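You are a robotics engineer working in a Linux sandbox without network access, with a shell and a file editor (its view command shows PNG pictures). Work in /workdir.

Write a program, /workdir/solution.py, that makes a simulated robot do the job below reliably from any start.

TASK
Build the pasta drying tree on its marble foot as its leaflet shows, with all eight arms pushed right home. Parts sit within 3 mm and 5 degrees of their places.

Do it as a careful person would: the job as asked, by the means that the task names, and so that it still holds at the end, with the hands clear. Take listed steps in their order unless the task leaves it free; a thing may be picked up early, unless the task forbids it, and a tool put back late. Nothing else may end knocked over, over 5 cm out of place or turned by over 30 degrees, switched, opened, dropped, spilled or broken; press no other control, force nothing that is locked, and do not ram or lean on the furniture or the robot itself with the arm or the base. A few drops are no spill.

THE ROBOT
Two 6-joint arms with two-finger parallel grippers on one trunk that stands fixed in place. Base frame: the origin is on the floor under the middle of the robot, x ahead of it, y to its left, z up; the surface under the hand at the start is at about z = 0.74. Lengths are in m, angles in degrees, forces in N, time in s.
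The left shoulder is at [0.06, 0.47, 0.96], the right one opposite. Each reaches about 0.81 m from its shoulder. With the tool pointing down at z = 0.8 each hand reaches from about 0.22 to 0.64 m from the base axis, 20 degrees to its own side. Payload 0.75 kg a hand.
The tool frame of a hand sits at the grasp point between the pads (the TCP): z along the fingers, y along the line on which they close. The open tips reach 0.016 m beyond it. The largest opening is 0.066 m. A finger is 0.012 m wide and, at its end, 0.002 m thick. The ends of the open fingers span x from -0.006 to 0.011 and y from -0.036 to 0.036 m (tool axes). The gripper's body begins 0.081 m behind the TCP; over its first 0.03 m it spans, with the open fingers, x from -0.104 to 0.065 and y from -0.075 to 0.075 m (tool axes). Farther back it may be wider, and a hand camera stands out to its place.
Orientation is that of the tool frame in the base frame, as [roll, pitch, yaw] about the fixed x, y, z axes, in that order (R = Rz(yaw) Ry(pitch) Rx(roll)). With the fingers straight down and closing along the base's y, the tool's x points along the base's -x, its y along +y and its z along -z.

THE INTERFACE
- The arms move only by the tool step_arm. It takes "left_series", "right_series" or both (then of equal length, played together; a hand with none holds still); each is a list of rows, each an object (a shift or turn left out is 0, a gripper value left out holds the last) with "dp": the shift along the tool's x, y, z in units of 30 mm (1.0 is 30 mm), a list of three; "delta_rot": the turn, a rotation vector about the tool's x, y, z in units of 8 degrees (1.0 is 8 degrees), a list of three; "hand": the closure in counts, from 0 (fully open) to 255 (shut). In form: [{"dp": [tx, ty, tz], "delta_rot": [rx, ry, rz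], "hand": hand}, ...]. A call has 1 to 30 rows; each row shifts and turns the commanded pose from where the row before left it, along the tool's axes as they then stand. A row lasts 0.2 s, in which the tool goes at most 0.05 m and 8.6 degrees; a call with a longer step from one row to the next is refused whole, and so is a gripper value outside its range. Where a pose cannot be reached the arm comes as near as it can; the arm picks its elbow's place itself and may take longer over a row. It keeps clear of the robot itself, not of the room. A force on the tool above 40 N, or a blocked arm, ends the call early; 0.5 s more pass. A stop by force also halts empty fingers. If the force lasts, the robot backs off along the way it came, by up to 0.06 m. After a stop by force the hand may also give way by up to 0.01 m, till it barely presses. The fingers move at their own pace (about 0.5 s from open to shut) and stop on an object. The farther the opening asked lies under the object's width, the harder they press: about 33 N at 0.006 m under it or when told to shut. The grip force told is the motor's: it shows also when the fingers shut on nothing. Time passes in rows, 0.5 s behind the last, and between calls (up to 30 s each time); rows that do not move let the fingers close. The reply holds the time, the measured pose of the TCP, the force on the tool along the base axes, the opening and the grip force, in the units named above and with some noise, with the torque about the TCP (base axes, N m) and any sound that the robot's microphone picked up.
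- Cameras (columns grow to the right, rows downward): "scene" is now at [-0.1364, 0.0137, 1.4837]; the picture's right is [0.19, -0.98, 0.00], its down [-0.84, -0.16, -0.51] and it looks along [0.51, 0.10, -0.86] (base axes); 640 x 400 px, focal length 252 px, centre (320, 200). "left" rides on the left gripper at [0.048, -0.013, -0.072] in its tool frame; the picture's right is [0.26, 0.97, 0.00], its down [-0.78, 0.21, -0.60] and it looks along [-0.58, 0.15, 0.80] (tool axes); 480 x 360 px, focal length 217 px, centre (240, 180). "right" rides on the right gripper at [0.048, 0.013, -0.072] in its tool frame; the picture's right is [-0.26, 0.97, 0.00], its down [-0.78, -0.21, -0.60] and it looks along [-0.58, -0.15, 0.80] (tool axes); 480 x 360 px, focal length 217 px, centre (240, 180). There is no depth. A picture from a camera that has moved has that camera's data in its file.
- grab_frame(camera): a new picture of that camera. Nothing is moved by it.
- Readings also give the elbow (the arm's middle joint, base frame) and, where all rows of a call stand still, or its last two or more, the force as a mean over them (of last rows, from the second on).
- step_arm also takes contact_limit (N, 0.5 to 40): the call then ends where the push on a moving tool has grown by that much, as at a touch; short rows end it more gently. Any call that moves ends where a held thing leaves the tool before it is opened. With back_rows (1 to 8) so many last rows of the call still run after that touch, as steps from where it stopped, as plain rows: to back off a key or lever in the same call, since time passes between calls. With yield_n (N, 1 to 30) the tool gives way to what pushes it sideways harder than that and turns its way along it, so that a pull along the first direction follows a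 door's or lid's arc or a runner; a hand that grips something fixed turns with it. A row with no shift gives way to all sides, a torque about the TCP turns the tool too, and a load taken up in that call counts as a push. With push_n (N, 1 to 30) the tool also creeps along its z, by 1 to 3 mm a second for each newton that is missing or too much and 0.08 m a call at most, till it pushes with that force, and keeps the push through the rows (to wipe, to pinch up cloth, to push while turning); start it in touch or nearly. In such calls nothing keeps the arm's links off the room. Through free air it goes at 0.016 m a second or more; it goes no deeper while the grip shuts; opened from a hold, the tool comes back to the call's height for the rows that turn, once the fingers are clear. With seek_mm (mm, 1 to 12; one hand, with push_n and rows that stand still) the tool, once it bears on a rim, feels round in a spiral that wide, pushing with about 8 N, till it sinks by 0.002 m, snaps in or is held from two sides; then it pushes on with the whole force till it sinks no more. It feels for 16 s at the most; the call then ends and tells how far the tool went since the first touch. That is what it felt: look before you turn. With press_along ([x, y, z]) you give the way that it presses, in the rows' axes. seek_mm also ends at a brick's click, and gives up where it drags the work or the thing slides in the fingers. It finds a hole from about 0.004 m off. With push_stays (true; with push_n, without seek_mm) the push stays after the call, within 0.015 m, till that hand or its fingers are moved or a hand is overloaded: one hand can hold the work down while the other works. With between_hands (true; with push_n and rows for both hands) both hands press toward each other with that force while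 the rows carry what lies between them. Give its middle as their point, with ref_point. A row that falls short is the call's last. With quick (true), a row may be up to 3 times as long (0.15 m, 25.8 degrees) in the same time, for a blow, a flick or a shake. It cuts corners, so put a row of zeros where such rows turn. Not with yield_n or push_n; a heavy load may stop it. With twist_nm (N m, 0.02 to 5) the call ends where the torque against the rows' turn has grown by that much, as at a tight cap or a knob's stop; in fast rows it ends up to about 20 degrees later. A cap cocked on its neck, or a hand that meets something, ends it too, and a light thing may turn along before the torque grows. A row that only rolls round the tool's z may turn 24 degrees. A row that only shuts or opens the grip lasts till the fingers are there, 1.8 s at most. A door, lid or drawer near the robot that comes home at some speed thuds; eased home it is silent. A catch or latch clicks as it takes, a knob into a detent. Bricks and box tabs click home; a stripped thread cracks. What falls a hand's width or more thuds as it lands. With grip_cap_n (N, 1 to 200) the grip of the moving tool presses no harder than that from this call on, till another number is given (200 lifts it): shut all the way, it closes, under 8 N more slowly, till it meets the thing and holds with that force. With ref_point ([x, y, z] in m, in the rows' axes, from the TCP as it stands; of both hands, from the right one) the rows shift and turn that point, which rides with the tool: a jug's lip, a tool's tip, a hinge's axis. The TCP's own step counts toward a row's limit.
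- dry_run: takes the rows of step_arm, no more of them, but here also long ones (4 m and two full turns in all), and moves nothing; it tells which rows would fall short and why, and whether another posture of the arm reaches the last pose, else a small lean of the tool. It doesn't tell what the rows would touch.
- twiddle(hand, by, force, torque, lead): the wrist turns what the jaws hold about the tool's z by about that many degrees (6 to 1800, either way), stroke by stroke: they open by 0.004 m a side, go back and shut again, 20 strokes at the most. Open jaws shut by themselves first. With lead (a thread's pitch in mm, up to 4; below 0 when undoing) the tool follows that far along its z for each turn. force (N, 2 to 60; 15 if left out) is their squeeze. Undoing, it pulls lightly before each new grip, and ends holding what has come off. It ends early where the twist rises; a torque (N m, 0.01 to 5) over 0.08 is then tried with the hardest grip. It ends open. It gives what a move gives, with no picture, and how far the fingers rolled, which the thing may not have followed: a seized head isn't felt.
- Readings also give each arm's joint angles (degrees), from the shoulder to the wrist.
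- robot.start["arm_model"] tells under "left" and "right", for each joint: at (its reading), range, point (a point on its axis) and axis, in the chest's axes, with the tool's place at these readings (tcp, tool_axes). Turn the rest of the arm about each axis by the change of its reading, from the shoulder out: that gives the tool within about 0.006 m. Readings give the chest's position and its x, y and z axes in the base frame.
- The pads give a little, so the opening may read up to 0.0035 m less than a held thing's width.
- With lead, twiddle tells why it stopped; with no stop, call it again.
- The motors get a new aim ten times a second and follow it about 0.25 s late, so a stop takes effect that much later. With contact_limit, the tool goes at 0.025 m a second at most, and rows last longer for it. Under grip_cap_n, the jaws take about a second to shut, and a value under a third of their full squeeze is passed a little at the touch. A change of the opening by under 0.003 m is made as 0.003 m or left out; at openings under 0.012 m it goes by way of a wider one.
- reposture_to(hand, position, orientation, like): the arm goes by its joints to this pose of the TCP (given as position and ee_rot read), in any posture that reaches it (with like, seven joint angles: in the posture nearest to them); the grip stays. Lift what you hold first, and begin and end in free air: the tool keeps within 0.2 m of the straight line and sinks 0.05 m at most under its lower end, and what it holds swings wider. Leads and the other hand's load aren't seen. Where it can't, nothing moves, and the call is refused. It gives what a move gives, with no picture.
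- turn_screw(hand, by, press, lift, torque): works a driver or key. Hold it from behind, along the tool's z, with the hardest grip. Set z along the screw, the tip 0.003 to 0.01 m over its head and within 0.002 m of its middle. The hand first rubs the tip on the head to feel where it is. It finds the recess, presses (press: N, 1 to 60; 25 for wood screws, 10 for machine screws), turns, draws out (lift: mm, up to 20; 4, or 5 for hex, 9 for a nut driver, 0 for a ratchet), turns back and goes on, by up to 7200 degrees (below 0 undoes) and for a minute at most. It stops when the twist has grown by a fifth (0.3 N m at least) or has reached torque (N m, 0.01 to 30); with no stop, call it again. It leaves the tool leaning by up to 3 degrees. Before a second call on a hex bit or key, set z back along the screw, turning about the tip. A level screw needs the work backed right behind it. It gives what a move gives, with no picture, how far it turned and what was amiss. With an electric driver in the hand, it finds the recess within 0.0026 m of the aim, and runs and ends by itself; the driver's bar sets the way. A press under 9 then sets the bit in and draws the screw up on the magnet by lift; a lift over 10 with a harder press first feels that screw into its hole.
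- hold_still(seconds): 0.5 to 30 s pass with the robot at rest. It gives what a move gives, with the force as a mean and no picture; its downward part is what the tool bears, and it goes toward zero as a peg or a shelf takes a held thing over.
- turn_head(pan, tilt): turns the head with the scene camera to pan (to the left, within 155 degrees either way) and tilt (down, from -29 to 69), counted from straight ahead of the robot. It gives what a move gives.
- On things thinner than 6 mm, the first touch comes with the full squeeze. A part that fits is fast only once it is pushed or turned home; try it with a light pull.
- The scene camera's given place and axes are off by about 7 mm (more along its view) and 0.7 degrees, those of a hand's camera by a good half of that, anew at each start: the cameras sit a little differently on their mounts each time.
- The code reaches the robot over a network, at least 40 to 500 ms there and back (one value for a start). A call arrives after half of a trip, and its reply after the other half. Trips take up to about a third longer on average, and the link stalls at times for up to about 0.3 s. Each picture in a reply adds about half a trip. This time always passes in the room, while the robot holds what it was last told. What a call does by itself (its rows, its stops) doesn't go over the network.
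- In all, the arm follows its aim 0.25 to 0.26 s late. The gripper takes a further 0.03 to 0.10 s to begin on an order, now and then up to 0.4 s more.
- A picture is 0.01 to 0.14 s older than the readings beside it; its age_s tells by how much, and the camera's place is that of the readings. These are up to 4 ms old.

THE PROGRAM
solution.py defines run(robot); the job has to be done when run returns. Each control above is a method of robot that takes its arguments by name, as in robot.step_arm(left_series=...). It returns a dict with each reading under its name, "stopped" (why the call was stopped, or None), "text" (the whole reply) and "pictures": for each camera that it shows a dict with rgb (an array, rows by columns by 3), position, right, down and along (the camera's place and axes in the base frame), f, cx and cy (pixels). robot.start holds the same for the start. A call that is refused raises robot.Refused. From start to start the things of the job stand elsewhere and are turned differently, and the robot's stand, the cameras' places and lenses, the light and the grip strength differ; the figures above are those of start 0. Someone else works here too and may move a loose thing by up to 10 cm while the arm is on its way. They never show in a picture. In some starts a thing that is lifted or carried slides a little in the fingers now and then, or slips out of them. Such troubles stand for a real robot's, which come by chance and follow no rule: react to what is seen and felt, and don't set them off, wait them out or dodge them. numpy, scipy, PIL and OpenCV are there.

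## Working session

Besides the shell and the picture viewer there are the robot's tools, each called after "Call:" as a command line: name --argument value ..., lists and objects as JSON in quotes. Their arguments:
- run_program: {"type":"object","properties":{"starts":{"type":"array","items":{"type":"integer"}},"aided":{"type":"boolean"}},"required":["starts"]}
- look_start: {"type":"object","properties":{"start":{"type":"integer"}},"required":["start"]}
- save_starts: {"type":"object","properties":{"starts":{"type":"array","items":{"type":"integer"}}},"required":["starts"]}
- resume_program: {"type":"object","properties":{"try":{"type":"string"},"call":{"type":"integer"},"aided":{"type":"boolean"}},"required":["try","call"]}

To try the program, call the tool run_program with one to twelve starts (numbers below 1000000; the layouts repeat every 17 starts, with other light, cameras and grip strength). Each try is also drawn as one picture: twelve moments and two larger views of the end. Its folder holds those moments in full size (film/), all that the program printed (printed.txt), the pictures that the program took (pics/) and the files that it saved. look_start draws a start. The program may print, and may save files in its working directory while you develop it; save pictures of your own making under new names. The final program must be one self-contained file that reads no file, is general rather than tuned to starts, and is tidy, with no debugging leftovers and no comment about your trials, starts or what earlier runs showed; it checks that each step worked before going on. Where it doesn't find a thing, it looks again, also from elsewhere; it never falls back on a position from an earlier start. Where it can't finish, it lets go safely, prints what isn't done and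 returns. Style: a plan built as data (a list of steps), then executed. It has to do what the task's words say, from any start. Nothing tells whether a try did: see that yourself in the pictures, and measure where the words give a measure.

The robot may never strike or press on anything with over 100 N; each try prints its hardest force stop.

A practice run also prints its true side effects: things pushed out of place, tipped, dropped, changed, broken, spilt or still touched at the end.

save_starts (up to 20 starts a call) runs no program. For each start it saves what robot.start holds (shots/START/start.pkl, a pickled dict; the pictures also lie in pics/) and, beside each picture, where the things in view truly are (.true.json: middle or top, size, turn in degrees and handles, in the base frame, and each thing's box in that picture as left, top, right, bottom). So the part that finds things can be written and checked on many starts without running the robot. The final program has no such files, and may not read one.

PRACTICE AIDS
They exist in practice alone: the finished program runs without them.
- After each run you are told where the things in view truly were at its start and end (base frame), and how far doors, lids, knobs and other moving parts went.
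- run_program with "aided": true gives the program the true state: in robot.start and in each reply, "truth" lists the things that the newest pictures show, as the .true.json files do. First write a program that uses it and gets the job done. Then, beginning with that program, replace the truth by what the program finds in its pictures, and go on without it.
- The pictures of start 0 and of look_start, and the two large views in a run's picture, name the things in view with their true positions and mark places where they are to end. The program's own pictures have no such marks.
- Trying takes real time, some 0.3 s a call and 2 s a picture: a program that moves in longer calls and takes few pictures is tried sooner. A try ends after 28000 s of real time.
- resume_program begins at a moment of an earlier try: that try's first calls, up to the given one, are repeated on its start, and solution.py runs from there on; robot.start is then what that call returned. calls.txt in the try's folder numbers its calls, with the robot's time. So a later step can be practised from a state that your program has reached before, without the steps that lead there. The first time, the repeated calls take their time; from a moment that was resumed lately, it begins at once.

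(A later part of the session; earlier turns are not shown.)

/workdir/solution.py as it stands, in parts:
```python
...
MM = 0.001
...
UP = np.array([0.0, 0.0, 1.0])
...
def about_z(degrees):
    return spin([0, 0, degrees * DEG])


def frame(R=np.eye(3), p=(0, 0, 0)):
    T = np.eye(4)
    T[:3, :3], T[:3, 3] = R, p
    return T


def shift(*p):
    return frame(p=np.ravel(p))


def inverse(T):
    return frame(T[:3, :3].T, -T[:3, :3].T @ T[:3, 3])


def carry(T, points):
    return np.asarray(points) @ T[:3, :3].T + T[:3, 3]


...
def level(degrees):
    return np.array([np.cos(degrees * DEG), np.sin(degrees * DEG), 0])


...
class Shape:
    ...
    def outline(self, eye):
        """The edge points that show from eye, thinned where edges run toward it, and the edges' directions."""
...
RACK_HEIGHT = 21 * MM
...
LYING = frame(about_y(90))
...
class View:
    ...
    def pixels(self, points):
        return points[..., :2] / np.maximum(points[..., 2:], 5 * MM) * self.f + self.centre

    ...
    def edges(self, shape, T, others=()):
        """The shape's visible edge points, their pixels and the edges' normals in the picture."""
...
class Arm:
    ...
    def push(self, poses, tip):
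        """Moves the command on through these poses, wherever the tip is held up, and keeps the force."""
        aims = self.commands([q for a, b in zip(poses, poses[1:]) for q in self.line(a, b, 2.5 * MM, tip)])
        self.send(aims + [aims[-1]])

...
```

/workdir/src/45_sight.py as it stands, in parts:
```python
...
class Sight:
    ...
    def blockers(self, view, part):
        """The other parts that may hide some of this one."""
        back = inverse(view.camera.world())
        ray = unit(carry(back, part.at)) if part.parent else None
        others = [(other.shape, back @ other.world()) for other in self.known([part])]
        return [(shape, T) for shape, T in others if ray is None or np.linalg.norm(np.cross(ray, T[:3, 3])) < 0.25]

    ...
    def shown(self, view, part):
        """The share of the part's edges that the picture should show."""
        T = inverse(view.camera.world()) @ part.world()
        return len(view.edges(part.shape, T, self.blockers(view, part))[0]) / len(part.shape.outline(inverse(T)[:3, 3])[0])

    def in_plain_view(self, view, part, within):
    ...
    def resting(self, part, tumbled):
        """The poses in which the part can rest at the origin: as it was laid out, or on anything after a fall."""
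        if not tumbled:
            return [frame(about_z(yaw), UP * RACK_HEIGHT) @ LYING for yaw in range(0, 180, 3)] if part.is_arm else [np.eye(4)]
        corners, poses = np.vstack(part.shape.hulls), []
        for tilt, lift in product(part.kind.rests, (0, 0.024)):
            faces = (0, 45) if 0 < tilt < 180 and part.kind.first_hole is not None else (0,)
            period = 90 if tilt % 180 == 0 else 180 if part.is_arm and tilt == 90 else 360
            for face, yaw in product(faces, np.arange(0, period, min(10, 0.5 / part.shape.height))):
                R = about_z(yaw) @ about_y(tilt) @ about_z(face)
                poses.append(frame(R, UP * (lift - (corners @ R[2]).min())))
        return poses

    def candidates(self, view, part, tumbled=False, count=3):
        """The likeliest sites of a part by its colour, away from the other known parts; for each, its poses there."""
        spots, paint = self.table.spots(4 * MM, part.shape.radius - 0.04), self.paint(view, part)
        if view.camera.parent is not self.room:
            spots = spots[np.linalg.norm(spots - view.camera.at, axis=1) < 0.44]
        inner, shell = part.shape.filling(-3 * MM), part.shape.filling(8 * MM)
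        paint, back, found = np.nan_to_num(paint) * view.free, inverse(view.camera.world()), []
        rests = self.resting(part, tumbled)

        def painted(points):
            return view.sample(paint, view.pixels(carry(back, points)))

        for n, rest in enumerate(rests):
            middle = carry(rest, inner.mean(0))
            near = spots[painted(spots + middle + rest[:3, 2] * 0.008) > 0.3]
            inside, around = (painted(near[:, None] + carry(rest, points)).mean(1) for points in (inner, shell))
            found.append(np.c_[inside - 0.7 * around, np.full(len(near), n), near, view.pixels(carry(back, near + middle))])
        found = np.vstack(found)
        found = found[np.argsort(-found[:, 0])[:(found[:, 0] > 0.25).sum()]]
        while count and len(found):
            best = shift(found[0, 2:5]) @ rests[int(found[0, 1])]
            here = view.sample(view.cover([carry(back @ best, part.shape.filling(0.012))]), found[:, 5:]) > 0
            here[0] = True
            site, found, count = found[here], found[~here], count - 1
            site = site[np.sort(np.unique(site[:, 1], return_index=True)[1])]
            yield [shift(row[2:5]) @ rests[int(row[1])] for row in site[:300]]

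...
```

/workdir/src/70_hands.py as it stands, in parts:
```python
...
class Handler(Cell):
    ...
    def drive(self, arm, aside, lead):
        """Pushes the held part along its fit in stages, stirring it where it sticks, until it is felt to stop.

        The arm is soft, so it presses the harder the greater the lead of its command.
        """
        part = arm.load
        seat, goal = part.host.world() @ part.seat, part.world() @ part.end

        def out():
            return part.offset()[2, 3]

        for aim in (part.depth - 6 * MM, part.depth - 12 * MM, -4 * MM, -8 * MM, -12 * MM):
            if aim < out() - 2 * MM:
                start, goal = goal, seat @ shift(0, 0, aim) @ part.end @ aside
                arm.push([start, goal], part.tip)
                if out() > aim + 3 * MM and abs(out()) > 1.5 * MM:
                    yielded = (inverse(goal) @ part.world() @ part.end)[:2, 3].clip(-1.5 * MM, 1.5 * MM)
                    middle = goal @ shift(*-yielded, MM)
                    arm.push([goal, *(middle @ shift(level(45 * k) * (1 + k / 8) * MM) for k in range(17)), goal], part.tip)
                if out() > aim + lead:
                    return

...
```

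```bash
cd /workdir && python - <<'E'
def sub(p,a,b):
    s=open(p).read(); assert s.count(a)==1,(p,a); open(p,'w').write(s.replace(a,b))
sub('src/45_sight.py','''        return len(view.edges(part.shape, T, self.blockers(view, part))[0]) / len(part.shape.outline(inverse(T)[:3, 3])[0])
''','''        whole = len(part.shape.outline(inverse(T)[:3, 3])[0])
        return len(view.edges(part.shape, T, self.blockers(view, part))[0]) / whole
''')
sub('src/45_sight.py','''            return [frame(about_z(yaw), UP * RACK_HEIGHT) @ LYING for yaw in range(0, 180, 3)] if part.is_arm else [np.eye(4)]
''','''            racked = [frame(about_z(yaw), UP * RACK_HEIGHT) @ LYING for yaw in range(0, 180, 3)]
            return racked if part.is_arm else [np.eye(4)]
''')
sub('src/45_sight.py','''            found.append(np.c_[inside - 0.7 * around, np.full(len(near), n), near, view.pixels(carry(back, near + middle))])
''','''            pixels = view.pixels(carry(back, near + middle))
            found.append(np.c_[inside - 0.7 * around, np.full(len(near), n), near, pixels])
''')
sub('src/70_hands.py','''                    arm.push([goal, *(middle @ shift(level(45 * k) * (1 + k / 8) * MM) for k in range(17)), goal], part.tip)
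''','''                    spiral = [middle @ shift(level(45 * k) * (1 + k / 8) * MM) for k in range(17)]
                    arm.push([goal, *spiral, goal], part.tip)
''')
E
cat src/*.py > solution.py && python -c "import solution" && cp solution.py final_candidate_1.py && md5sum solution.py && export OMP_NUM_THREADS=1 OPENBLAS_NUM_THREADS=1 && timeout 500 python dev/fake.py 0 2>&1 | tail -5; md5sum solution.py
```

```text
a9979bebbfef15df09fe9b652394bdd7  solution.py
0 9s calls 343 out 23 foot [434.  22.] W [434.  22.] | l:teal hub t35 s0.7 | l:column t35 s1.1 | l:dark hub t35 s0.8 | r:arm 1 t35 s1.7 | r:arm 2 t35 s1.0 | l:spacer t35 s0.7 | l:teal hub t35 s0.9 | l:finial t35 s0.6
a9979bebbfef15df09fe9b652394bdd7  solution.py
```

Call:
run_program --starts '[1002,1003,1004,1005,1006,1007,1008,1009,1010,1011,1012,1013]' --aided false

```text
start 1002: the program ran to its end; ended at 1275 s after 605 calls; force stops 0; side effects: none; picture: runs/047_start1002/film.png
truly, at the start (base frame, m): marble foot middle [0.446, 0.03, 0.76], turned 91.0 degrees; tall column middle [0.539, 0.313, 0.812], turned -162.0 degrees; dark hub middle [0.423, 0.214, 0.765], turned 167.0 degrees; short spacer middle [0.338, 0.171, 0.767], turned 78.0 degrees; teal hub middle [0.538, 0.204, 0.765], turned 109.0 degrees; ball finial middle [0.425, 0.326, 0.766], turned 158.0 degrees; drying arm middle [0.324, -0.3, 0.761], turned 0.0 degrees; drying arm middle [0.359, -0.297, 0.761], turned 0.0 degrees; drying arm middle [0.394, -0.294, 0.761], turned 0.0 degrees; drying arm middle [0.429, -0.291, 0.761], turned 0.0 degrees; drying arm middle [0.464, -0.288, 0.761], turned 0.0 degrees; drying arm middle [0.498, -0.285, 0.761], turned 0.0 degrees; drying arm middle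 [0.533, -0.282, 0.761], turned 0.0 degrees; drying arm middle [0.568, -0.279, 0.761], turned 0.0 degrees; arm rest middle [0.446, -0.29, 0.75], turned -85.0 degrees; leaflet middle [0.699, -0.22, 0.873], turned -90.0 degrees
truly, at the end (base frame, m): marble foot middle [0.433, 0.022, 0.76], turned -127.0 degrees; tall column middle [0.433, 0.022, 0.838], turned -128.0 degrees; dark hub middle [0.433, 0.022, 0.921], turned 142.0 degrees; short spacer middle [0.433, 0.022, 0.959], turned 141.0 degrees; teal hub middle [0.433, 0.021, 0.997], turned -39.0 degrees; ball finial middle [0.433, 0.021, 1.034], turned -129.0 degrees; drying arm middle [0.514, 0.034, 0.919], turned -172.0 degrees; drying arm middle [0.42, 0.103, 0.919], turned -82.0 degrees; drying arm middle [0.352, 0.01, 0.919], turned 8.0 degrees; drying arm middle [0.445, -0.059, 0.919], turned 98.0 degrees; drying arm middle [0.495, -0.032, 0.995], turned 140.0 degrees; drying arm middle [0.485, 0.084, 0.995], turned -130.0 degrees; drying arm middle [0.371, 0.074, 0.995], turned -40.0 degrees; drying arm middle [0.382, -0.042, 0.995], turned 137.0 degrees
done: find the parts
done: make room for the tree
done: bring the foot within reach
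done: put the column on the foot
done: put the dark hub on the column
done: push arm 1 of 4 home in the dark hub
done: push arm 2 of 4 home in the dark hub
done: push arm 3 of 4 home in the dark hub
done: push arm 4 of 4 home in the dark hub
done: square up the tree under the dark hub
done: put the spacer on the dark hub
done: put the teal hub on the spacer
done: push arm 1 of 4 home in the teal hub
done: push arm 2 of 4 home in the teal hub
done: push arm 3 of 4 home in the teal hub
done: push arm 4 of 4 home in the teal hub
done: square up the tree under the teal hub
trouble (put the finial on the teal hub): the finial was not seen where it should be
trouble (put the finial on the teal hub): the finial does not go into its fit
done: put the finial on the teal hub

start 1003: the program ran to its end; ended at 1213 s after 583 calls; force stops 0; side effects: none; picture: runs/047_start1003/film.png
truly, at the start (base frame, m): marble foot middle [0.434, 0.022, 0.76], turned -101.0 degrees; tall column middle [0.329, 0.437, 0.812], turned -178.0 degrees; dark hub middle [0.468, 0.426, 0.765], turned -21.0 degrees; short spacer middle [0.449, 0.294, 0.767], turned -170.0 degrees; teal hub middle [0.396, 0.191, 0.765], turned -13.0 degrees; ball finial middle [0.563, 0.343, 0.766], turned -154.0 degrees; drying arm middle [0.291, -0.246, 0.761], turned 180.0 degrees; drying arm middle [0.325, -0.239, 0.761], turned 180.0 degrees; drying arm middle [0.36, -0.232, 0.761], turned 180.0 degrees; drying arm middle [0.394, -0.226, 0.761], turned 180.0 degrees; drying arm middle [0.429, -0.219, 0.761], turned 180.0 degrees; drying arm middle [0.463, -0.212, 0.761], turned 180.0 degrees; drying arm middle [0.497, -0.206, 0.761], turned 180.0 degrees; drying arm middle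 [0.532, -0.199, 0.761], turned 180.0 degrees; arm rest middle [0.411, -0.222, 0.75], turned -79.0 degrees; leaflet middle [0.699, -0.17, 0.873], turned -90.0 degrees
truly, at the end (base frame, m): marble foot middle [0.425, 0.026, 0.76], turned 48.0 degrees; tall column middle [0.425, 0.026, 0.838], turned -42.0 degrees; dark hub middle [0.425, 0.026, 0.921], turned -42.0 degrees; short spacer middle [0.425, 0.026, 0.959], turned -132.0 degrees; teal hub middle [0.425, 0.026, 0.997], turned 137.0 degrees; ball finial middle [0.425, 0.026, 1.034], turned 137.0 degrees; drying arm middle [0.507, 0.033, 0.919], turned -176.0 degrees; drying arm middle [0.419, 0.108, 0.919], turned -86.0 degrees; drying arm middle [0.344, 0.02, 0.919], turned 4.0 degrees; drying arm middle [0.431, -0.055, 0.919], turned 94.0 degrees; drying arm middle [0.484, -0.03, 0.995], turned 137.0 degrees; drying arm middle [0.48, 0.085, 0.995], turned -133.0 degrees; drying arm middle [0.366, 0.082, 0.995], turned -43.0 degrees; drying arm middle [0.369, -0.032, 0.995], turned 46.0 degrees
done: find the parts
done: make room for the tree
done: bring the foot within reach
done: put the column on the foot
done: put the dark hub on the column
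done: push arm 1 of 4 home in the dark hub
done: push arm 2 of 4 home in the dark hub
done: push arm 3 of 4 home in the dark hub
done: push arm 4 of 4 home in the dark hub
done: square up the tree under the dark hub
done: put the spacer on the dark hub
done: put the teal hub on the spacer
done: push arm 1 of 4 home in the teal hub
done: push arm 2 of 4 home in the teal hub
done: push arm 3 of 4 home in the teal hub
trouble (push arm 4 of 4 home in the teal hub): the arm 1 does not go into its fit
done: push arm 4 of 4 home in the teal hub
done: square up the tree under the teal hub
done: put the finial on the teal hub

start 1004: the program ran to its end; ended at 1289 s after 593 calls; force stops 0; side effects: none; picture: runs/047_start1004/film.png
truly, at the start (base frame, m): marble foot middle [0.497, -0.041, 0.76], turned -116.0 degrees; tall column middle [0.452, 0.168, 0.812], turned 16.0 degrees; dark hub middle [0.373, 0.223, 0.765], turned 135.0 degrees; short spacer middle [0.511, 0.27, 0.767], turned -82.0 degrees; teal hub middle [0.346, -0.082, 0.765], turned 19.0 degrees; ball finial middle [0.452, 0.345, 0.766], turned 19.0 degrees; drying arm middle [0.364, -0.307, 0.761], turned 0.0 degrees; drying arm middle [0.398, -0.302, 0.761], turned 0.0 degrees; drying arm middle [0.433, -0.297, 0.761], turned 0.0 degrees; drying arm middle [0.467, -0.292, 0.761], turned 0.0 degrees; drying arm middle [0.502, -0.286, 0.761], turned 0.0 degrees; drying arm middle [0.537, -0.281, 0.761], turned 0.0 degrees; drying arm middle [0.571, -0.276, 0.761], turned 0.0 degrees; drying arm middle [0.606, -0.271, 0.761], turned 0.0 degrees; arm rest middle [0.485, -0.289, 0.75], turned -82.0 degrees; leaflet middle [0.749, -0.22, 0.873], turned -90.0 degrees
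truly, at the end (base frame, m): marble foot middle [0.424, -0.008, 0.76], turned -44.0 degrees; tall column middle [0.424, -0.008, 0.838], turned 136.0 degrees; dark hub middle [0.424, -0.008, 0.921], turned -44.0 degrees; short spacer middle [0.424, -0.008, 0.959], turned -45.0 degrees; teal hub middle [0.424, -0.008, 0.997], turned 44.0 degrees; ball finial middle [0.424, -0.008, 1.034], turned 44.0 degrees; drying arm middle [0.506, -0.005, 0.919], turned -179.0 degrees; drying arm middle [0.421, 0.073, 0.919], turned -89.0 degrees; drying arm middle [0.343, -0.011, 0.919], turned 1.0 degrees; drying arm middle [0.427, -0.09, 0.919], turned 91.0 degrees; drying arm middle [0.48, -0.068, 0.995], turned 134.0 degrees; drying arm middle [0.483, 0.048, 0.995], turned -136.0 degrees; drying arm middle [0.369, 0.051, 0.995], turned -46.0 degrees; drying arm middle [0.366, -0.064, 0.995], turned 44.0 degrees
done: find the parts
done: make room for the tree
done: bring the foot within reach
done: put the column on the foot
trouble (put the dark hub on the column): the dark hub is turned another way
done: put the dark hub on the column
done: push arm 1 of 4 home in the dark hub
done: push arm 2 of 4 home in the dark hub
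done: push arm 3 of 4 home in the dark hub
done: push arm 4 of 4 home in the dark hub
done: square up the tree under the dark hub
done: put the spacer on the dark hub
done: put the teal hub on the spacer
done: push arm 1 of 4 home in the teal hub
done: push arm 2 of 4 home in the teal hub
done: push arm 3 of 4 home in the teal hub
done: push arm 4 of 4 home in the teal hub
done: square up the tree under the teal hub
done: put the finial on the teal hub

start 1005: the program ran to its end; ended at 1242 s after 607 calls; force stops 0; side effects: none; picture: runs/047_start1005/film.png
truly, at the start (base frame, m): marble foot middle [0.437, 0.084, 0.76], turned -116.0 degrees; tall column middle [0.584, 0.178, 0.812], turned -52.0 degrees; dark hub middle [0.422, 0.32, 0.765], turned 42.0 degrees; short spacer middle [0.498, 0.39, 0.767], turned -93.0 degrees; teal hub middle [0.546, 0.29, 0.765], turned 43.0 degrees; ball finial middle [0.4, 0.226, 0.766], turned 70.0 degrees; drying arm middle [0.352, -0.114, 0.761], turned 0.0 degrees; drying arm middle [0.386, -0.124, 0.761], turned 0.0 degrees; drying arm middle [0.419, -0.133, 0.761], turned 0.0 degrees; drying arm middle [0.453, -0.143, 0.761], turned 0.0 degrees; drying arm middle [0.487, -0.152, 0.761], turned 0.0 degrees; drying arm middle [0.521, -0.161, 0.761], turned 0.0 degrees; drying arm middle [0.554, -0.171, 0.761], turned 0.0 degrees; drying arm middle [0.588, -0.18, 0.761], turned 0.0 degrees; arm rest middle [0.47, -0.147, 0.75], turned -106.0 degrees; leaflet middle [0.751, 0.31, 0.873], turned 90.0 degrees
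truly, at the end (base frame, m): marble foot middle [0.443, 0.091, 0.76], turned -26.0 degrees; tall column middle [0.443, 0.091, 0.838], turned -27.0 degrees; dark hub middle [0.443, 0.091, 0.921], turned 63.0 degrees; short spacer middle [0.443, 0.091, 0.959], turned -28.0 degrees; teal hub middle [0.443, 0.091, 0.997], turned 152.0 degrees; ball finial middle [0.443, 0.091, 1.034], turned 152.0 degrees; drying arm middle [0.52, 0.117, 0.919], turned -162.0 degrees; drying arm middle [0.416, 0.168, 0.919], turned -72.0 degrees; drying arm middle [0.366, 0.064, 0.919], turned 18.0 degrees; drying arm middle [0.47, 0.014, 0.919], turned 108.0 degrees; drying arm middle [0.514, 0.051, 0.995], turned 151.0 degrees; drying arm middle [0.481, 0.162, 0.995], turned -118.0 degrees; drying arm middle [0.37, 0.128, 0.995], turned -28.0 degrees; drying arm middle [0.404, 0.019, 0.995], turned 61.0 degrees
done: find the parts
trouble (make room for the tree): the finial was not seen where it should be
done: make room for the tree
done: bring the foot within reach
done: put the column on the foot
trouble (put the dark hub on the column): the dark hub is turned another way
done: put the dark hub on the column
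done: push arm 1 of 4 home in the dark hub
done: push arm 2 of 4 home in the dark hub
done: push arm 3 of 4 home in the dark hub
done: push arm 4 of 4 home in the dark hub
done: square up the tree under the dark hub
done: put the spacer on the dark hub
trouble (put the teal hub on the spacer): the teal hub slipped in the left hand
done: put the teal hub on the spacer
done: push arm 1 of 4 home in the teal hub
done: push arm 2 of 4 home in the teal hub
trouble (push arm 3 of 4 home in the teal hub): the arm 2 does not go into its fit
done: push arm 3 of 4 home in the teal hub
done: push arm 4 of 4 home in the teal hub
done: square up the tree under the teal hub
done: put the finial on the teal hub

start 1006: the program ran to its end; ended at 1537 s after 688 calls; force stops 0; side effects: none; picture: runs/047_start1006/film.png
truly, at the start (base frame, m): marble foot middle [0.411, 0.025, 0.76], turned -116.0 degrees; tall column middle [0.372, 0.262, 0.812], turned -9.0 degrees; dark hub middle [0.263, 0.369, 0.765], turned 145.0 degrees; short spacer middle [0.33, 0.177, 0.767], turned 122.0 degrees; teal hub middle [0.461, 0.332, 0.765], turned 152.0 degrees; ball finial middle [0.22, 0.211, 0.766], turned 97.0 degrees; drying arm middle [0.237, -0.288, 0.761], turned 0.0 degrees; drying arm middle [0.27, -0.275, 0.761], turned 0.0 degrees; drying arm middle [0.302, -0.263, 0.761], turned 0.0 degrees; drying arm middle [0.335, -0.25, 0.761], turned 0.0 degrees; drying arm middle [0.368, -0.238, 0.761], turned 0.0 degrees; drying arm middle [0.4, -0.225, 0.761], turned 0.0 degrees; drying arm middle [0.433, -0.213, 0.761], turned 0.0 degrees; drying arm middle [0.466, -0.2, 0.761], turned 0.0 degrees; arm rest middle [0.351, -0.244, 0.75], turned -69.0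 degrees; leaflet middle [0.638, -0.175, 0.873], turned -92.0 degrees
truly, at the end (base frame, m): marble foot middle [0.36, 0.026, 0.76], turned 45.0 degrees; tall column middle [0.36, 0.026, 0.838], turned -135.0 degrees; dark hub middle [0.36, 0.026, 0.921], turned 45.0 degrees; short spacer middle [0.361, 0.026, 0.959], turned 135.0 degrees; teal hub middle [0.361, 0.026, 0.997], turned -135.0 degrees; ball finial middle [0.361, 0.026, 1.034], turned 45.0 degrees; drying arm middle [0.442, 0.027, 0.919], turned -180.0 degrees; drying arm middle [0.359, 0.107, 0.919], turned -90.0 degrees; drying arm middle [0.279, 0.024, 0.919], turned 0.0 degrees; drying arm middle [0.362, -0.056, 0.919], turned 90.0 degrees; drying arm middle [0.418, -0.032, 0.995], turned 135.0 degrees; drying arm middle [0.42, 0.082, 0.995], turned -136.0 degrees; drying arm middle [0.304, 0.085, 0.995], turned -46.0 degrees; drying arm middle [0.302, -0.03, 0.995], turned 44.0 degrees; arm rest middle [0.352, -0.244, 0.75], turned -69.0 degrees
done: find the parts
done: make room for the tree
done: bring the foot within reach
done: put the column on the foot
trouble (put the dark hub on the column): the dark hub is turned another way
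done: put the dark hub on the column
done: push arm 1 of 4 home in the dark hub
done: push arm 2 of 4 home in the dark hub
done: push arm 3 of 4 home in the dark hub
done: push arm 4 of 4 home in the dark hub
done: square up the tree under the dark hub
done: put the spacer on the dark hub
done: put the teal hub on the spacer
done: push arm 1 of 4 home in the teal hub
done: push arm 2 of 4 home in the teal hub
done: push arm 3 of 4 home in the teal hub
done: push arm 4 of 4 home in the teal hub
done: square up the tree under the teal hub
done: put the finial on the teal hub

start 1007: the program ran to its end; ended at 1384 s after 649 calls; force stops 0; side effects: none; picture: runs/047_start1007/film.png
truly, at the start (base frame, m): marble foot middle [0.485, -0.086, 0.76], turned -107.0 degrees; tall column middle [0.397, 0.189, 0.812], turned 42.0 degrees; dark hub middle [0.495, 0.241, 0.765], turned -64.0 degrees; short spacer middle [0.433, 0.361, 0.767], turned 117.0 degrees; teal hub middle [0.438, 0.073, 0.765], turned 178.0 degrees; ball finial middle [0.335, 0.049, 0.766], turned 24.0 degrees; drying arm middle [0.359, -0.309, 0.761], turned 0.0 degrees; drying arm middle [0.394, -0.309, 0.761], turned 0.0 degrees; drying arm middle [0.429, -0.308, 0.761], turned 0.0 degrees; drying arm middle [0.464, -0.307, 0.761], turned 0.0 degrees; drying arm middle [0.499, -0.306, 0.761], turned 0.0 degrees; drying arm middle [0.534, -0.305, 0.761], turned 0.0 degrees; drying arm middle [0.569, -0.304, 0.761], turned 0.0 degrees; drying arm middle [0.604, -0.304, 0.761], turned 0.0 degrees; arm rest middle [0.481, -0.306, 0.75], turned -89.0 degrees
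truly, at the end (base frame, m): marble foot middle [0.423, -0.01, 0.76], turned -41.0 degrees; tall column middle [0.423, -0.01, 0.838], turned 49.0 degrees; dark hub middle [0.423, -0.01, 0.921], turned -42.0 degrees; short spacer middle [0.423, -0.009, 0.959], turned -132.0 degrees; teal hub middle [0.423, -0.009, 0.997], turned 139.0 degrees; ball finial middle [0.423, -0.009, 1.034], turned -41.0 degrees; drying arm middle [0.504, -0.004, 0.919], turned -176.0 degrees; drying arm middle [0.417, 0.072, 0.919], turned -86.0 degrees; drying arm middle [0.342, -0.015, 0.919], turned 3.0 degrees; drying arm middle [0.429, -0.091, 0.919], turned 94.0 degrees; drying arm middle [0.485, -0.062, 0.995], turned 139.0 degrees; drying arm middle [0.477, 0.051, 0.995], turned -132.0 degrees; drying arm middle [0.363, 0.046, 0.995], turned -42.0 degrees; drying arm middle [0.37, -0.07, 0.995], turned 49.0 degrees
done: find the parts
done: make room for the tree
done: bring the foot within reach
done: put the column on the foot
done: put the dark hub on the column
done: push arm 1 of 4 home in the dark hub
trouble (push arm 2 of 4 home in the dark hub): the arm 8 does not go into its fit
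done: push arm 2 of 4 home in the dark hub
done: push arm 3 of 4 home in the dark hub
done: push arm 4 of 4 home in the dark hub
done: square up the tree under the dark hub
done: put the spacer on the dark hub
done: put the teal hub on the spacer
done: push arm 1 of 4 home in the teal hub
trouble (push arm 2 of 4 home in the teal hub): the arm 4 does not go into its fit
done: push arm 2 of 4 home in the teal hub
done: push arm 3 of 4 home in the teal hub
done: push arm 4 of 4 home in the teal hub
done: square up the tree under the teal hub
done: put the finial on the teal hub

start 1008: the program ran to its end; ended at 1440 s after 755 calls; force stops 1, the hardest at 40 N; side effects: none; picture: runs/047_start1008/film.png
truly, at the start (base frame, m): marble foot middle [0.421, -0.003, 0.76], turned 179.0 degrees; tall column middle [0.567, -0.003, 0.812], turned -67.0 degrees; dark hub middle [0.427, 0.343, 0.765], turned -118.0 degrees; short spacer middle [0.302, 0.192, 0.767], turned 3.0 degrees; teal hub middle [0.452, 0.211, 0.765], turned -26.0 degrees; ball finial middle [0.297, 0.299, 0.766], turned 116.0 degrees; drying arm middle [0.301, -0.182, 0.761], turned 0.0 degrees; drying arm middle [0.336, -0.183, 0.761], turned 0.0 degrees; drying arm middle [0.371, -0.185, 0.761], turned 0.0 degrees; drying arm middle [0.406, -0.187, 0.761], turned 0.0 degrees; drying arm middle [0.441, -0.189, 0.761], turned 0.0 degrees; drying arm middle [0.476, -0.191, 0.761], turned 0.0 degrees; drying arm middle [0.511, -0.192, 0.761], turned 0.0 degrees; drying arm middle [0.546, -0.194, 0.761], turned 0.0 degrees; arm rest middle [0.424, -0.188, 0.75], turned -93.0 degrees; leaflet middle [0.715, -0.225, 0.873], turned -89.0 degrees
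truly, at the end (base frame, m): marble foot middle [0.371, 0.035, 0.76], turned -43.0 degrees; tall column middle [0.372, 0.035, 0.838], turned 137.0 degrees; dark hub middle [0.372, 0.035, 0.921], turned 47.0 degrees; short spacer middle [0.372, 0.036, 0.959], turned -43.0 degrees; teal hub middle [0.372, 0.036, 0.997], turned 47.0 degrees; ball finial middle [0.371, 0.036, 1.034], turned 137.0 degrees; drying arm middle [0.453, 0.04, 0.919], turned -178.0 degrees; drying arm middle [0.367, 0.117, 0.919], turned -88.0 degrees; drying arm middle [0.29, 0.032, 0.919], turned 2.0 degrees; drying arm middle [0.376, -0.046, 0.919], turned 92.0 degrees; drying arm middle [0.429, -0.021, 0.995], turned 136.0 degrees; drying arm middle [0.428, 0.094, 0.995], turned -134.0 degrees; drying arm middle [0.312, 0.091, 0.995], turned -43.0 degrees; drying arm middle [0.316, -0.023, 0.995], turned 46.0 degrees
done: find the parts
done: make room for the tree
done: bring the foot within reach
trouble (put the column on the foot): the column could not be taken as it lay
done: put the column on the foot
done: put the dark hub on the column
done: push arm 1 of 4 home in the dark hub
done: push arm 2 of 4 home in the dark hub
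done: push arm 3 of 4 home in the dark hub
done: push arm 4 of 4 home in the dark hub
done: square up the tree under the dark hub
done: put the spacer on the dark hub
done: put the teal hub on the spacer
done: push arm 1 of 4 home in the teal hub
done: push arm 2 of 4 home in the teal hub
done: push arm 3 of 4 home in the teal hub
done: push arm 4 of 4 home in the teal hub
done: square up the tree under the teal hub
trouble (put the finial on the teal hub): the finial does not go into its fit
trouble (put the finial on the teal hub): the finial lay awkwardly in the hand
trouble (put the finial on the teal hub): the left arm was stopped
trouble (put the finial on the teal hub): the finial does not go into its fit
trouble (put the finial on the teal hub): the finial lay awkwardly in the hand
done: put the finial on the teal hub

start 1009: the program ran to its end; ended at 1254 s after 627 calls; force stops 0; side effects: none; picture: runs/047_start1009/film.png
truly, at the start (base frame, m): marble foot middle [0.385, 0.021, 0.76], turned -90.0 degrees; tall column middle [0.459, 0.196, 0.812], turned -146.0 degrees; dark hub middle [0.533, -0.007, 0.765], turned 164.0 degrees; short spacer middle [0.436, 0.314, 0.767], turned 58.0 degrees; teal hub middle [0.53, 0.114, 0.765], turned -104.0 degrees; ball finial middle [0.543, 0.317, 0.766], turned 117.0 degrees; drying arm middle [0.284, -0.232, 0.761], turned 0.0 degrees; drying arm middle [0.319, -0.234, 0.761], turned 0.0 degrees; drying arm middle [0.354, -0.236, 0.761], turned 0.0 degrees; drying arm middle [0.389, -0.237, 0.761], turned 0.0 degrees; drying arm middle [0.424, -0.239, 0.761], turned 0.0 degrees; drying arm middle [0.459, -0.24, 0.761], turned 0.0 degrees; drying arm middle [0.494, -0.242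, 0.761], turned 0.0 degrees; drying arm middle [0.529, -0.243, 0.761], turned 0.0 degrees; arm rest middle [0.406, -0.238, 0.75], turned -93.0 degrees; leaflet middle [0.694, -0.177, 0.873], turned -89.0 degrees
truly, at the end (base frame, m): marble foot middle [0.393, 0.027, 0.76], turned 52.0 degrees; tall column middle [0.393, 0.027, 0.838], turned -129.0 degrees; dark hub middle [0.393, 0.027, 0.921], turned -40.0 degrees; short spacer middle [0.393, 0.027, 0.959], turned 140.0 degrees; teal hub middle [0.393, 0.026, 0.997], turned 49.0 degrees; ball finial middle [0.393, 0.026, 1.034], turned 49.0 degrees; drying arm middle [0.474, 0.036, 0.919], turned -174.0 degrees; drying arm middle [0.383, 0.108, 0.919], turned -84.0 degrees; drying arm middle [0.312, 0.017, 0.919], turned 6.0 degrees; drying arm middle [0.402, -0.054, 0.919], turned 96.0 degrees; drying arm middle [0.454, -0.028, 0.995], turned 139.0 degrees; drying arm middle [0.447, 0.088, 0.995], turned -131.0 degrees; drying arm middle [0.332, 0.08, 0.995], turned -41.0 degrees; drying arm middle [0.339, -0.035, 0.995], turned 49.0 degrees
done: find the parts
trouble (make room for the tree): the teal hub was not seen where it should be
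done: make room for the tree
done: bring the foot within reach
done: put the column on the foot
done: put the dark hub on the column
done: push arm 1 of 4 home in the dark hub
done: push arm 2 of 4 home in the dark hub
done: push arm 3 of 4 home in the dark hub
done: push arm 4 of 4 home in the dark hub
done: square up the tree under the dark hub
done: put the spacer on the dark hub
done: put the teal hub on the spacer
done: push arm 1 of 4 home in the teal hub
done: push arm 2 of 4 home in the teal hub
done: push arm 3 of 4 home in the teal hub
trouble (push arm 4 of 4 home in the teal hub): the arm 1 does not go into its fit
done: push arm 4 of 4 home in the teal hub
done: square up the tree under the teal hub
done: put the finial on the teal hub

start 1010: the program ran to its end; ended at 1282 s after 631 calls; force stops 0; side effects: none; picture: runs/047_start1010/film.png
truly, at the start (base frame, m): marble foot middle [0.32, -0.057, 0.76], turned -83.0 degrees; tall column middle [0.38, 0.242, 0.812], turned -6.0 degrees; dark hub middle [0.276, 0.326, 0.765], turned 88.0 degrees; short spacer middle [0.498, 0.088, 0.767], turned 150.0 degrees; teal hub middle [0.331, 0.13, 0.765], turned 128.0 degrees; ball finial middle [0.238, 0.121, 0.766], turned -81.0 degrees; drying arm middle [0.248, -0.308, 0.761], turned 0.0 degrees; drying arm middle [0.283, -0.31, 0.761], turned 0.0 degrees; drying arm middle [0.318, -0.313, 0.761], turned 0.0 degrees; drying arm middle [0.353, -0.316, 0.761], turned 0.0 degrees; drying arm middle [0.388, -0.319, 0.761], turned 0.0 degrees; drying arm middle [0.423, -0.321, 0.761], turned 0.0 degrees; drying arm middle [0.458, -0.324, 0.761], turned 0.0 degrees; drying arm middle [0.493, -0.327, 0.761], turned 0.0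 degrees; arm rest middle [0.37, -0.317, 0.75], turned -94.0 degrees; leaflet middle [0.654, -0.278, 0.873], turned -90.0 degrees
truly, at the end (base frame, m): marble foot middle [0.327, -0.068, 0.76], turned 37.0 degrees; tall column middle [0.326, -0.068, 0.838], turned 127.0 degrees; dark hub middle [0.327, -0.068, 0.921], turned -144.0 degrees; short spacer middle [0.327, -0.068, 0.959], turned -55.0 degrees; teal hub middle [0.327, -0.068, 0.997], turned 125.0 degrees; ball finial middle [0.327, -0.068, 1.034], turned 35.0 degrees; drying arm middle [0.408, -0.079, 0.919], turned 87.0 degrees; drying arm middle [0.337, 0.013, 0.919], turned -98.0 degrees; drying arm middle [0.246, -0.057, 0.919], turned -8.0 degrees; drying arm middle [0.316, -0.149, 0.919], turned 81.0 degrees; drying arm middle [0.372, -0.135, 0.995], turned 124.0 degrees; drying arm middle [0.394, -0.022, 0.995], turned -145.0 degrees; drying arm middle [0.28, -0.001, 0.995], turned -55.0 degrees; drying arm middle [0.26, -0.114, 0.995], turned 120.0 degrees; arm rest middle [0.385, -0.319, 0.75], turned -94.0 degrees
done: find the parts
done: make room for the tree
trouble (bring the foot within reach): the foot was not seen where it should be
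done: bring the foot within reach
done: put the column on the foot
done: put the dark hub on the column
done: push arm 1 of 4 home in the dark hub
done: push arm 2 of 4 home in the dark hub
done: push arm 3 of 4 home in the dark hub
done: push arm 4 of 4 home in the dark hub
done: square up the tree under the dark hub
done: put the spacer on the dark hub
done: put the teal hub on the spacer
done: push arm 1 of 4 home in the teal hub
done: push arm 2 of 4 home in the teal hub
done: push arm 3 of 4 home in the teal hub
done: push arm 4 of 4 home in the teal hub
done: square up the tree under the teal hub
done: put the finial on the teal hub

start 1011: the program ran to its end; ended at 1226 s after 642 calls; force stops 0; side effects: none; picture: runs/047_start1011/film.png
truly, at the start (base frame, m): marble foot middle [0.385, -0.126, 0.76], turned -154.0 degrees; tall column middle [0.524, 0.3, 0.812], turned -17.0 degrees; dark hub middle [0.325, 0.267, 0.765], turned 166.0 degrees; short spacer middle [0.514, 0.115, 0.767], turned -25.0 degrees; teal hub middle [0.515, 0.028, 0.765], turned 176.0 degrees; ball finial middle [0.509, 0.225, 0.766], turned -60.0 degrees; drying arm middle [0.318, -0.359, 0.761], turned 0.0 degrees; drying arm middle [0.353, -0.36, 0.761], turned 0.0 degrees; drying arm middle [0.388, -0.361, 0.761], turned 0.0 degrees; drying arm middle [0.423, -0.361, 0.761], turned 0.0 degrees; drying arm middle [0.458, -0.362, 0.761], turned 0.0 degrees; drying arm middle [0.493, -0.363, 0.761], turned 0.0 degrees; drying arm middle [0.528, -0.363, 0.761], turned 0.0 degrees; drying arm middle [0.563, -0.364, 0.761], turned 0.0 degrees; arm rest middle [0.44, -0.362, 0.75], turned -91.0 degrees; leaflet middle [0.699, -0.27, 0.873],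 turned -90.0 degrees
truly, at the end (base frame, m): marble foot middle [0.375, -0.039, 0.76], turned -47.0 degrees; tall column middle [0.375, -0.039, 0.838], turned -48.0 degrees; dark hub middle [0.375, -0.039, 0.921], turned -47.0 degrees; short spacer middle [0.375, -0.039, 0.959], turned 43.0 degrees; teal hub middle [0.375, -0.039, 0.997], turned -137.0 degrees; ball finial middle [0.375, -0.039, 1.034], turned -137.0 degrees; drying arm middle [0.456, -0.04, 0.919], turned 178.0 degrees; drying arm middle [0.376, 0.043, 0.919], turned -92.0 degrees; drying arm middle [0.293, -0.038, 0.919], turned -2.0 degrees; drying arm middle [0.374, -0.12, 0.919], turned 88.0 degrees; drying arm middle [0.431, -0.098, 0.995], turned 133.0 degrees; drying arm middle [0.434, 0.018, 0.995], turned -137.0 degrees; drying arm middle [0.322, 0.022, 0.995], turned -48.0 degrees; drying arm middle [0.315, -0.093, 0.995], turned 42.0 degrees; arm rest middle [0.439, -0.362, 0.75], turned -92.0 degrees
done: find the parts
done: make room for the tree
done: bring the foot within reach
done: put the column on the foot
done: put the dark hub on the column
done: push arm 1 of 4 home in the dark hub
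done: push arm 2 of 4 home in the dark hub
done: push arm 3 of 4 home in the dark hub
done: push arm 4 of 4 home in the dark hub
done: square up the tree under the dark hub
done: put the spacer on the dark hub
done: put the teal hub on the spacer
done: push arm 1 of 4 home in the teal hub
done: push arm 2 of 4 home in the teal hub
done: push arm 3 of 4 home in the teal hub
done: push arm 4 of 4 home in the teal hub
done: square up the tree under the teal hub
done: put the finial on the teal hub

start 1012: the program ran to its end; ended at 1541 s after 713 calls; force stops 0; side effects: none; picture: runs/047_start1012/film.png
truly, at the start (base frame, m): marble foot middle [0.528, -0.201, 0.76], turned 156.0 degrees; tall column middle [0.541, -0.041, 0.812], turned -84.0 degrees; dark hub middle [0.578, 0.095, 0.765], turned -117.0 degrees; short spacer middle [0.43, 0.268, 0.767], turned -32.0 degrees; teal hub middle [0.46, 0.118, 0.765], turned -74.0 degrees; ball finial middle [0.635, 0.296, 0.766], turned 76.0 degrees; drying arm middle [0.365, -0.41, 0.761], turned 0.0 degrees; drying arm middle [0.4, -0.411, 0.761], turned 0.0 degrees; drying arm middle [0.435, -0.412, 0.761], turned 0.0 degrees; drying arm middle [0.47, -0.413, 0.761], turned 0.0 degrees; drying arm middle [0.505, -0.415, 0.761], turned 0.0 degrees; drying arm middle [0.54, -0.416, 0.761], turned 0.0 degrees; drying arm middle [0.575, -0.417, 0.761], turned 0.0 degrees; drying arm middle [0.61, -0.418, 0.761], turned 0.0 degrees; arm rest middle [0.488, -0.414, 0.75], turned -92.0 degrees
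truly, at the end (base frame, m): marble foot middle [0.419, -0.014, 0.76], turned -45.0 degrees; tall column middle [0.419, -0.014, 0.838], turned 136.0 degrees; dark hub middle [0.419, -0.014, 0.921], turned 46.0 degrees; short spacer middle [0.419, -0.014, 0.959], turned 46.0 degrees; teal hub middle [0.419, -0.014, 0.997], turned 46.0 degrees; ball finial middle [0.419, -0.013, 1.034], turned 46.0 degrees; drying arm middle [0.501, -0.01, 0.919], turned -178.0 degrees; drying arm middle [0.415, 0.068, 0.919], turned -88.0 degrees; drying arm middle [0.338, -0.017, 0.919], turned 2.0 degrees; drying arm middle [0.422, -0.095, 0.919], turned 92.0 degrees; drying arm middle [0.478, -0.069, 0.995], turned 136.0 degrees; drying arm middle [0.476, 0.045, 0.995], turned -134.0 degrees; drying arm middle [0.361, 0.044, 0.995], turned -44.0 degrees; drying arm middle [0.362, -0.072, 0.995], turned 46.0 degrees; arm rest middle [0.476, -0.415, 0.75], turned -94.0 degrees
done: find the parts
done: make room for the tree
trouble (bring the foot within reach): the foot was not seen where it should be
done: bring the foot within reach
done: put the column on the foot
done: put the dark hub on the column
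done: push arm 1 of 4 home in the dark hub
done: push arm 2 of 4 home in the dark hub
done: push arm 3 of 4 home in the dark hub
done: push arm 4 of 4 home in the dark hub
done: square up the tree under the dark hub
done: put the spacer on the dark hub
done: put the teal hub on the spacer
done: push arm 1 of 4 home in the teal hub
trouble (push arm 2 of 4 home in the teal hub): the arm 4 does not go into its fit
done: push arm 2 of 4 home in the teal hub
trouble (push arm 3 of 4 home in the teal hub): the arm 2 does not go into its fit
done: push arm 3 of 4 home in the teal hub
trouble (push arm 4 of 4 home in the teal hub): the arm 1 does not go into its fit
done: push arm 4 of 4 home in the teal hub
done: square up the tree under the teal hub
done: put the finial on the teal hub

start 1013: the program ran to its end; ended at 1422 s after 603 calls; force stops 0; side effects: none; picture: runs/047_start1013/film.png
truly, at the start (base frame, m): marble foot middle [0.592, 0.084, 0.76], turned 7.0 degrees; tall column middle [0.539, 0.215, 0.812], turned -3.0 degrees; dark hub middle [0.43, 0.099, 0.765], turned -98.0 degrees; short spacer middle [0.591, 0.31, 0.767], turned -44.0 degrees; teal hub middle [0.686, 0.382, 0.765], turned 150.0 degrees; ball finial middle [0.488, 0.406, 0.766], turned 172.0 degrees; drying arm middle [0.457, -0.254, 0.761], turned 0.0 degrees; drying arm middle [0.491, -0.262, 0.761], turned 0.0 degrees; drying arm middle [0.525, -0.269, 0.761], turned 0.0 degrees; drying arm middle [0.559, -0.276, 0.761], turned 0.0 degrees; drying arm middle [0.594, -0.283, 0.761], turned 0.0 degrees; drying arm middle [0.628, -0.29, 0.761], turned 0.0 degrees; drying arm middle [0.662, -0.297, 0.761], turned 0.0 degrees; drying arm middle [0.696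, -0.304, 0.761], turned 0.0 degrees; arm rest middle [0.577, -0.279, 0.75], turned -102.0 degrees
truly, at the end (base frame, m): marble foot middle [0.5, 0.085, 0.76], turned 150.0 degrees; tall column middle [0.5, 0.085, 0.838], turned -120.0 degrees; dark hub middle [0.5, 0.085, 0.921], turned 61.0 degrees; short spacer middle [0.5, 0.086, 0.959], turned -29.0 degrees; teal hub middle [0.5, 0.086, 0.997], turned 153.0 degrees; ball finial middle [0.5, 0.086, 1.034], turned -117.0 degrees; drying arm middle [0.578, 0.11, 0.919], turned -164.0 degrees; drying arm middle [0.476, 0.163, 0.919], turned -74.0 degrees; drying arm middle [0.422, 0.061, 0.919], turned 16.0 degrees; drying arm middle [0.524, 0.007, 0.919], turned 106.0 degrees; drying arm middle [0.572, 0.048, 0.995], turned 153.0 degrees; drying arm middle [0.537, 0.157, 0.995], turned -118.0 degrees; drying arm middle [0.428, 0.125, 0.995], turned -28.0 degrees; drying arm middle [0.462, 0.014, 0.995], turned 148.0 degrees
done: find the parts
trouble (make room for the tree): the dark hub was not seen where it should be
done: make room for the tree
trouble (bring the foot within reach): the foot slipped in the left hand
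done: bring the foot within reach
done: put the column on the foot
done: put the dark hub on the column
trouble (push arm 1 of 4 home in the dark hub): the arm 8 does not go into its fit
done: push arm 1 of 4 home in the dark hub
done: push arm 2 of 4 home in the dark hub
done: push arm 3 of 4 home in the dark hub
done: push arm 4 of 4 home in the dark hub
done: square up the tree under the dark hub
done: put the spacer on the dark hub
done: put the teal hub on the spacer
done: push arm 1 of 4 home in the teal hub
done: push arm 2 of 4 home in the teal hub
done: push arm 3 of 4 home in the teal hub
done: push arm 4 of 4 home in the teal hub
done: square up the tree under the teal hub
done: put the finial on the teal hub
```

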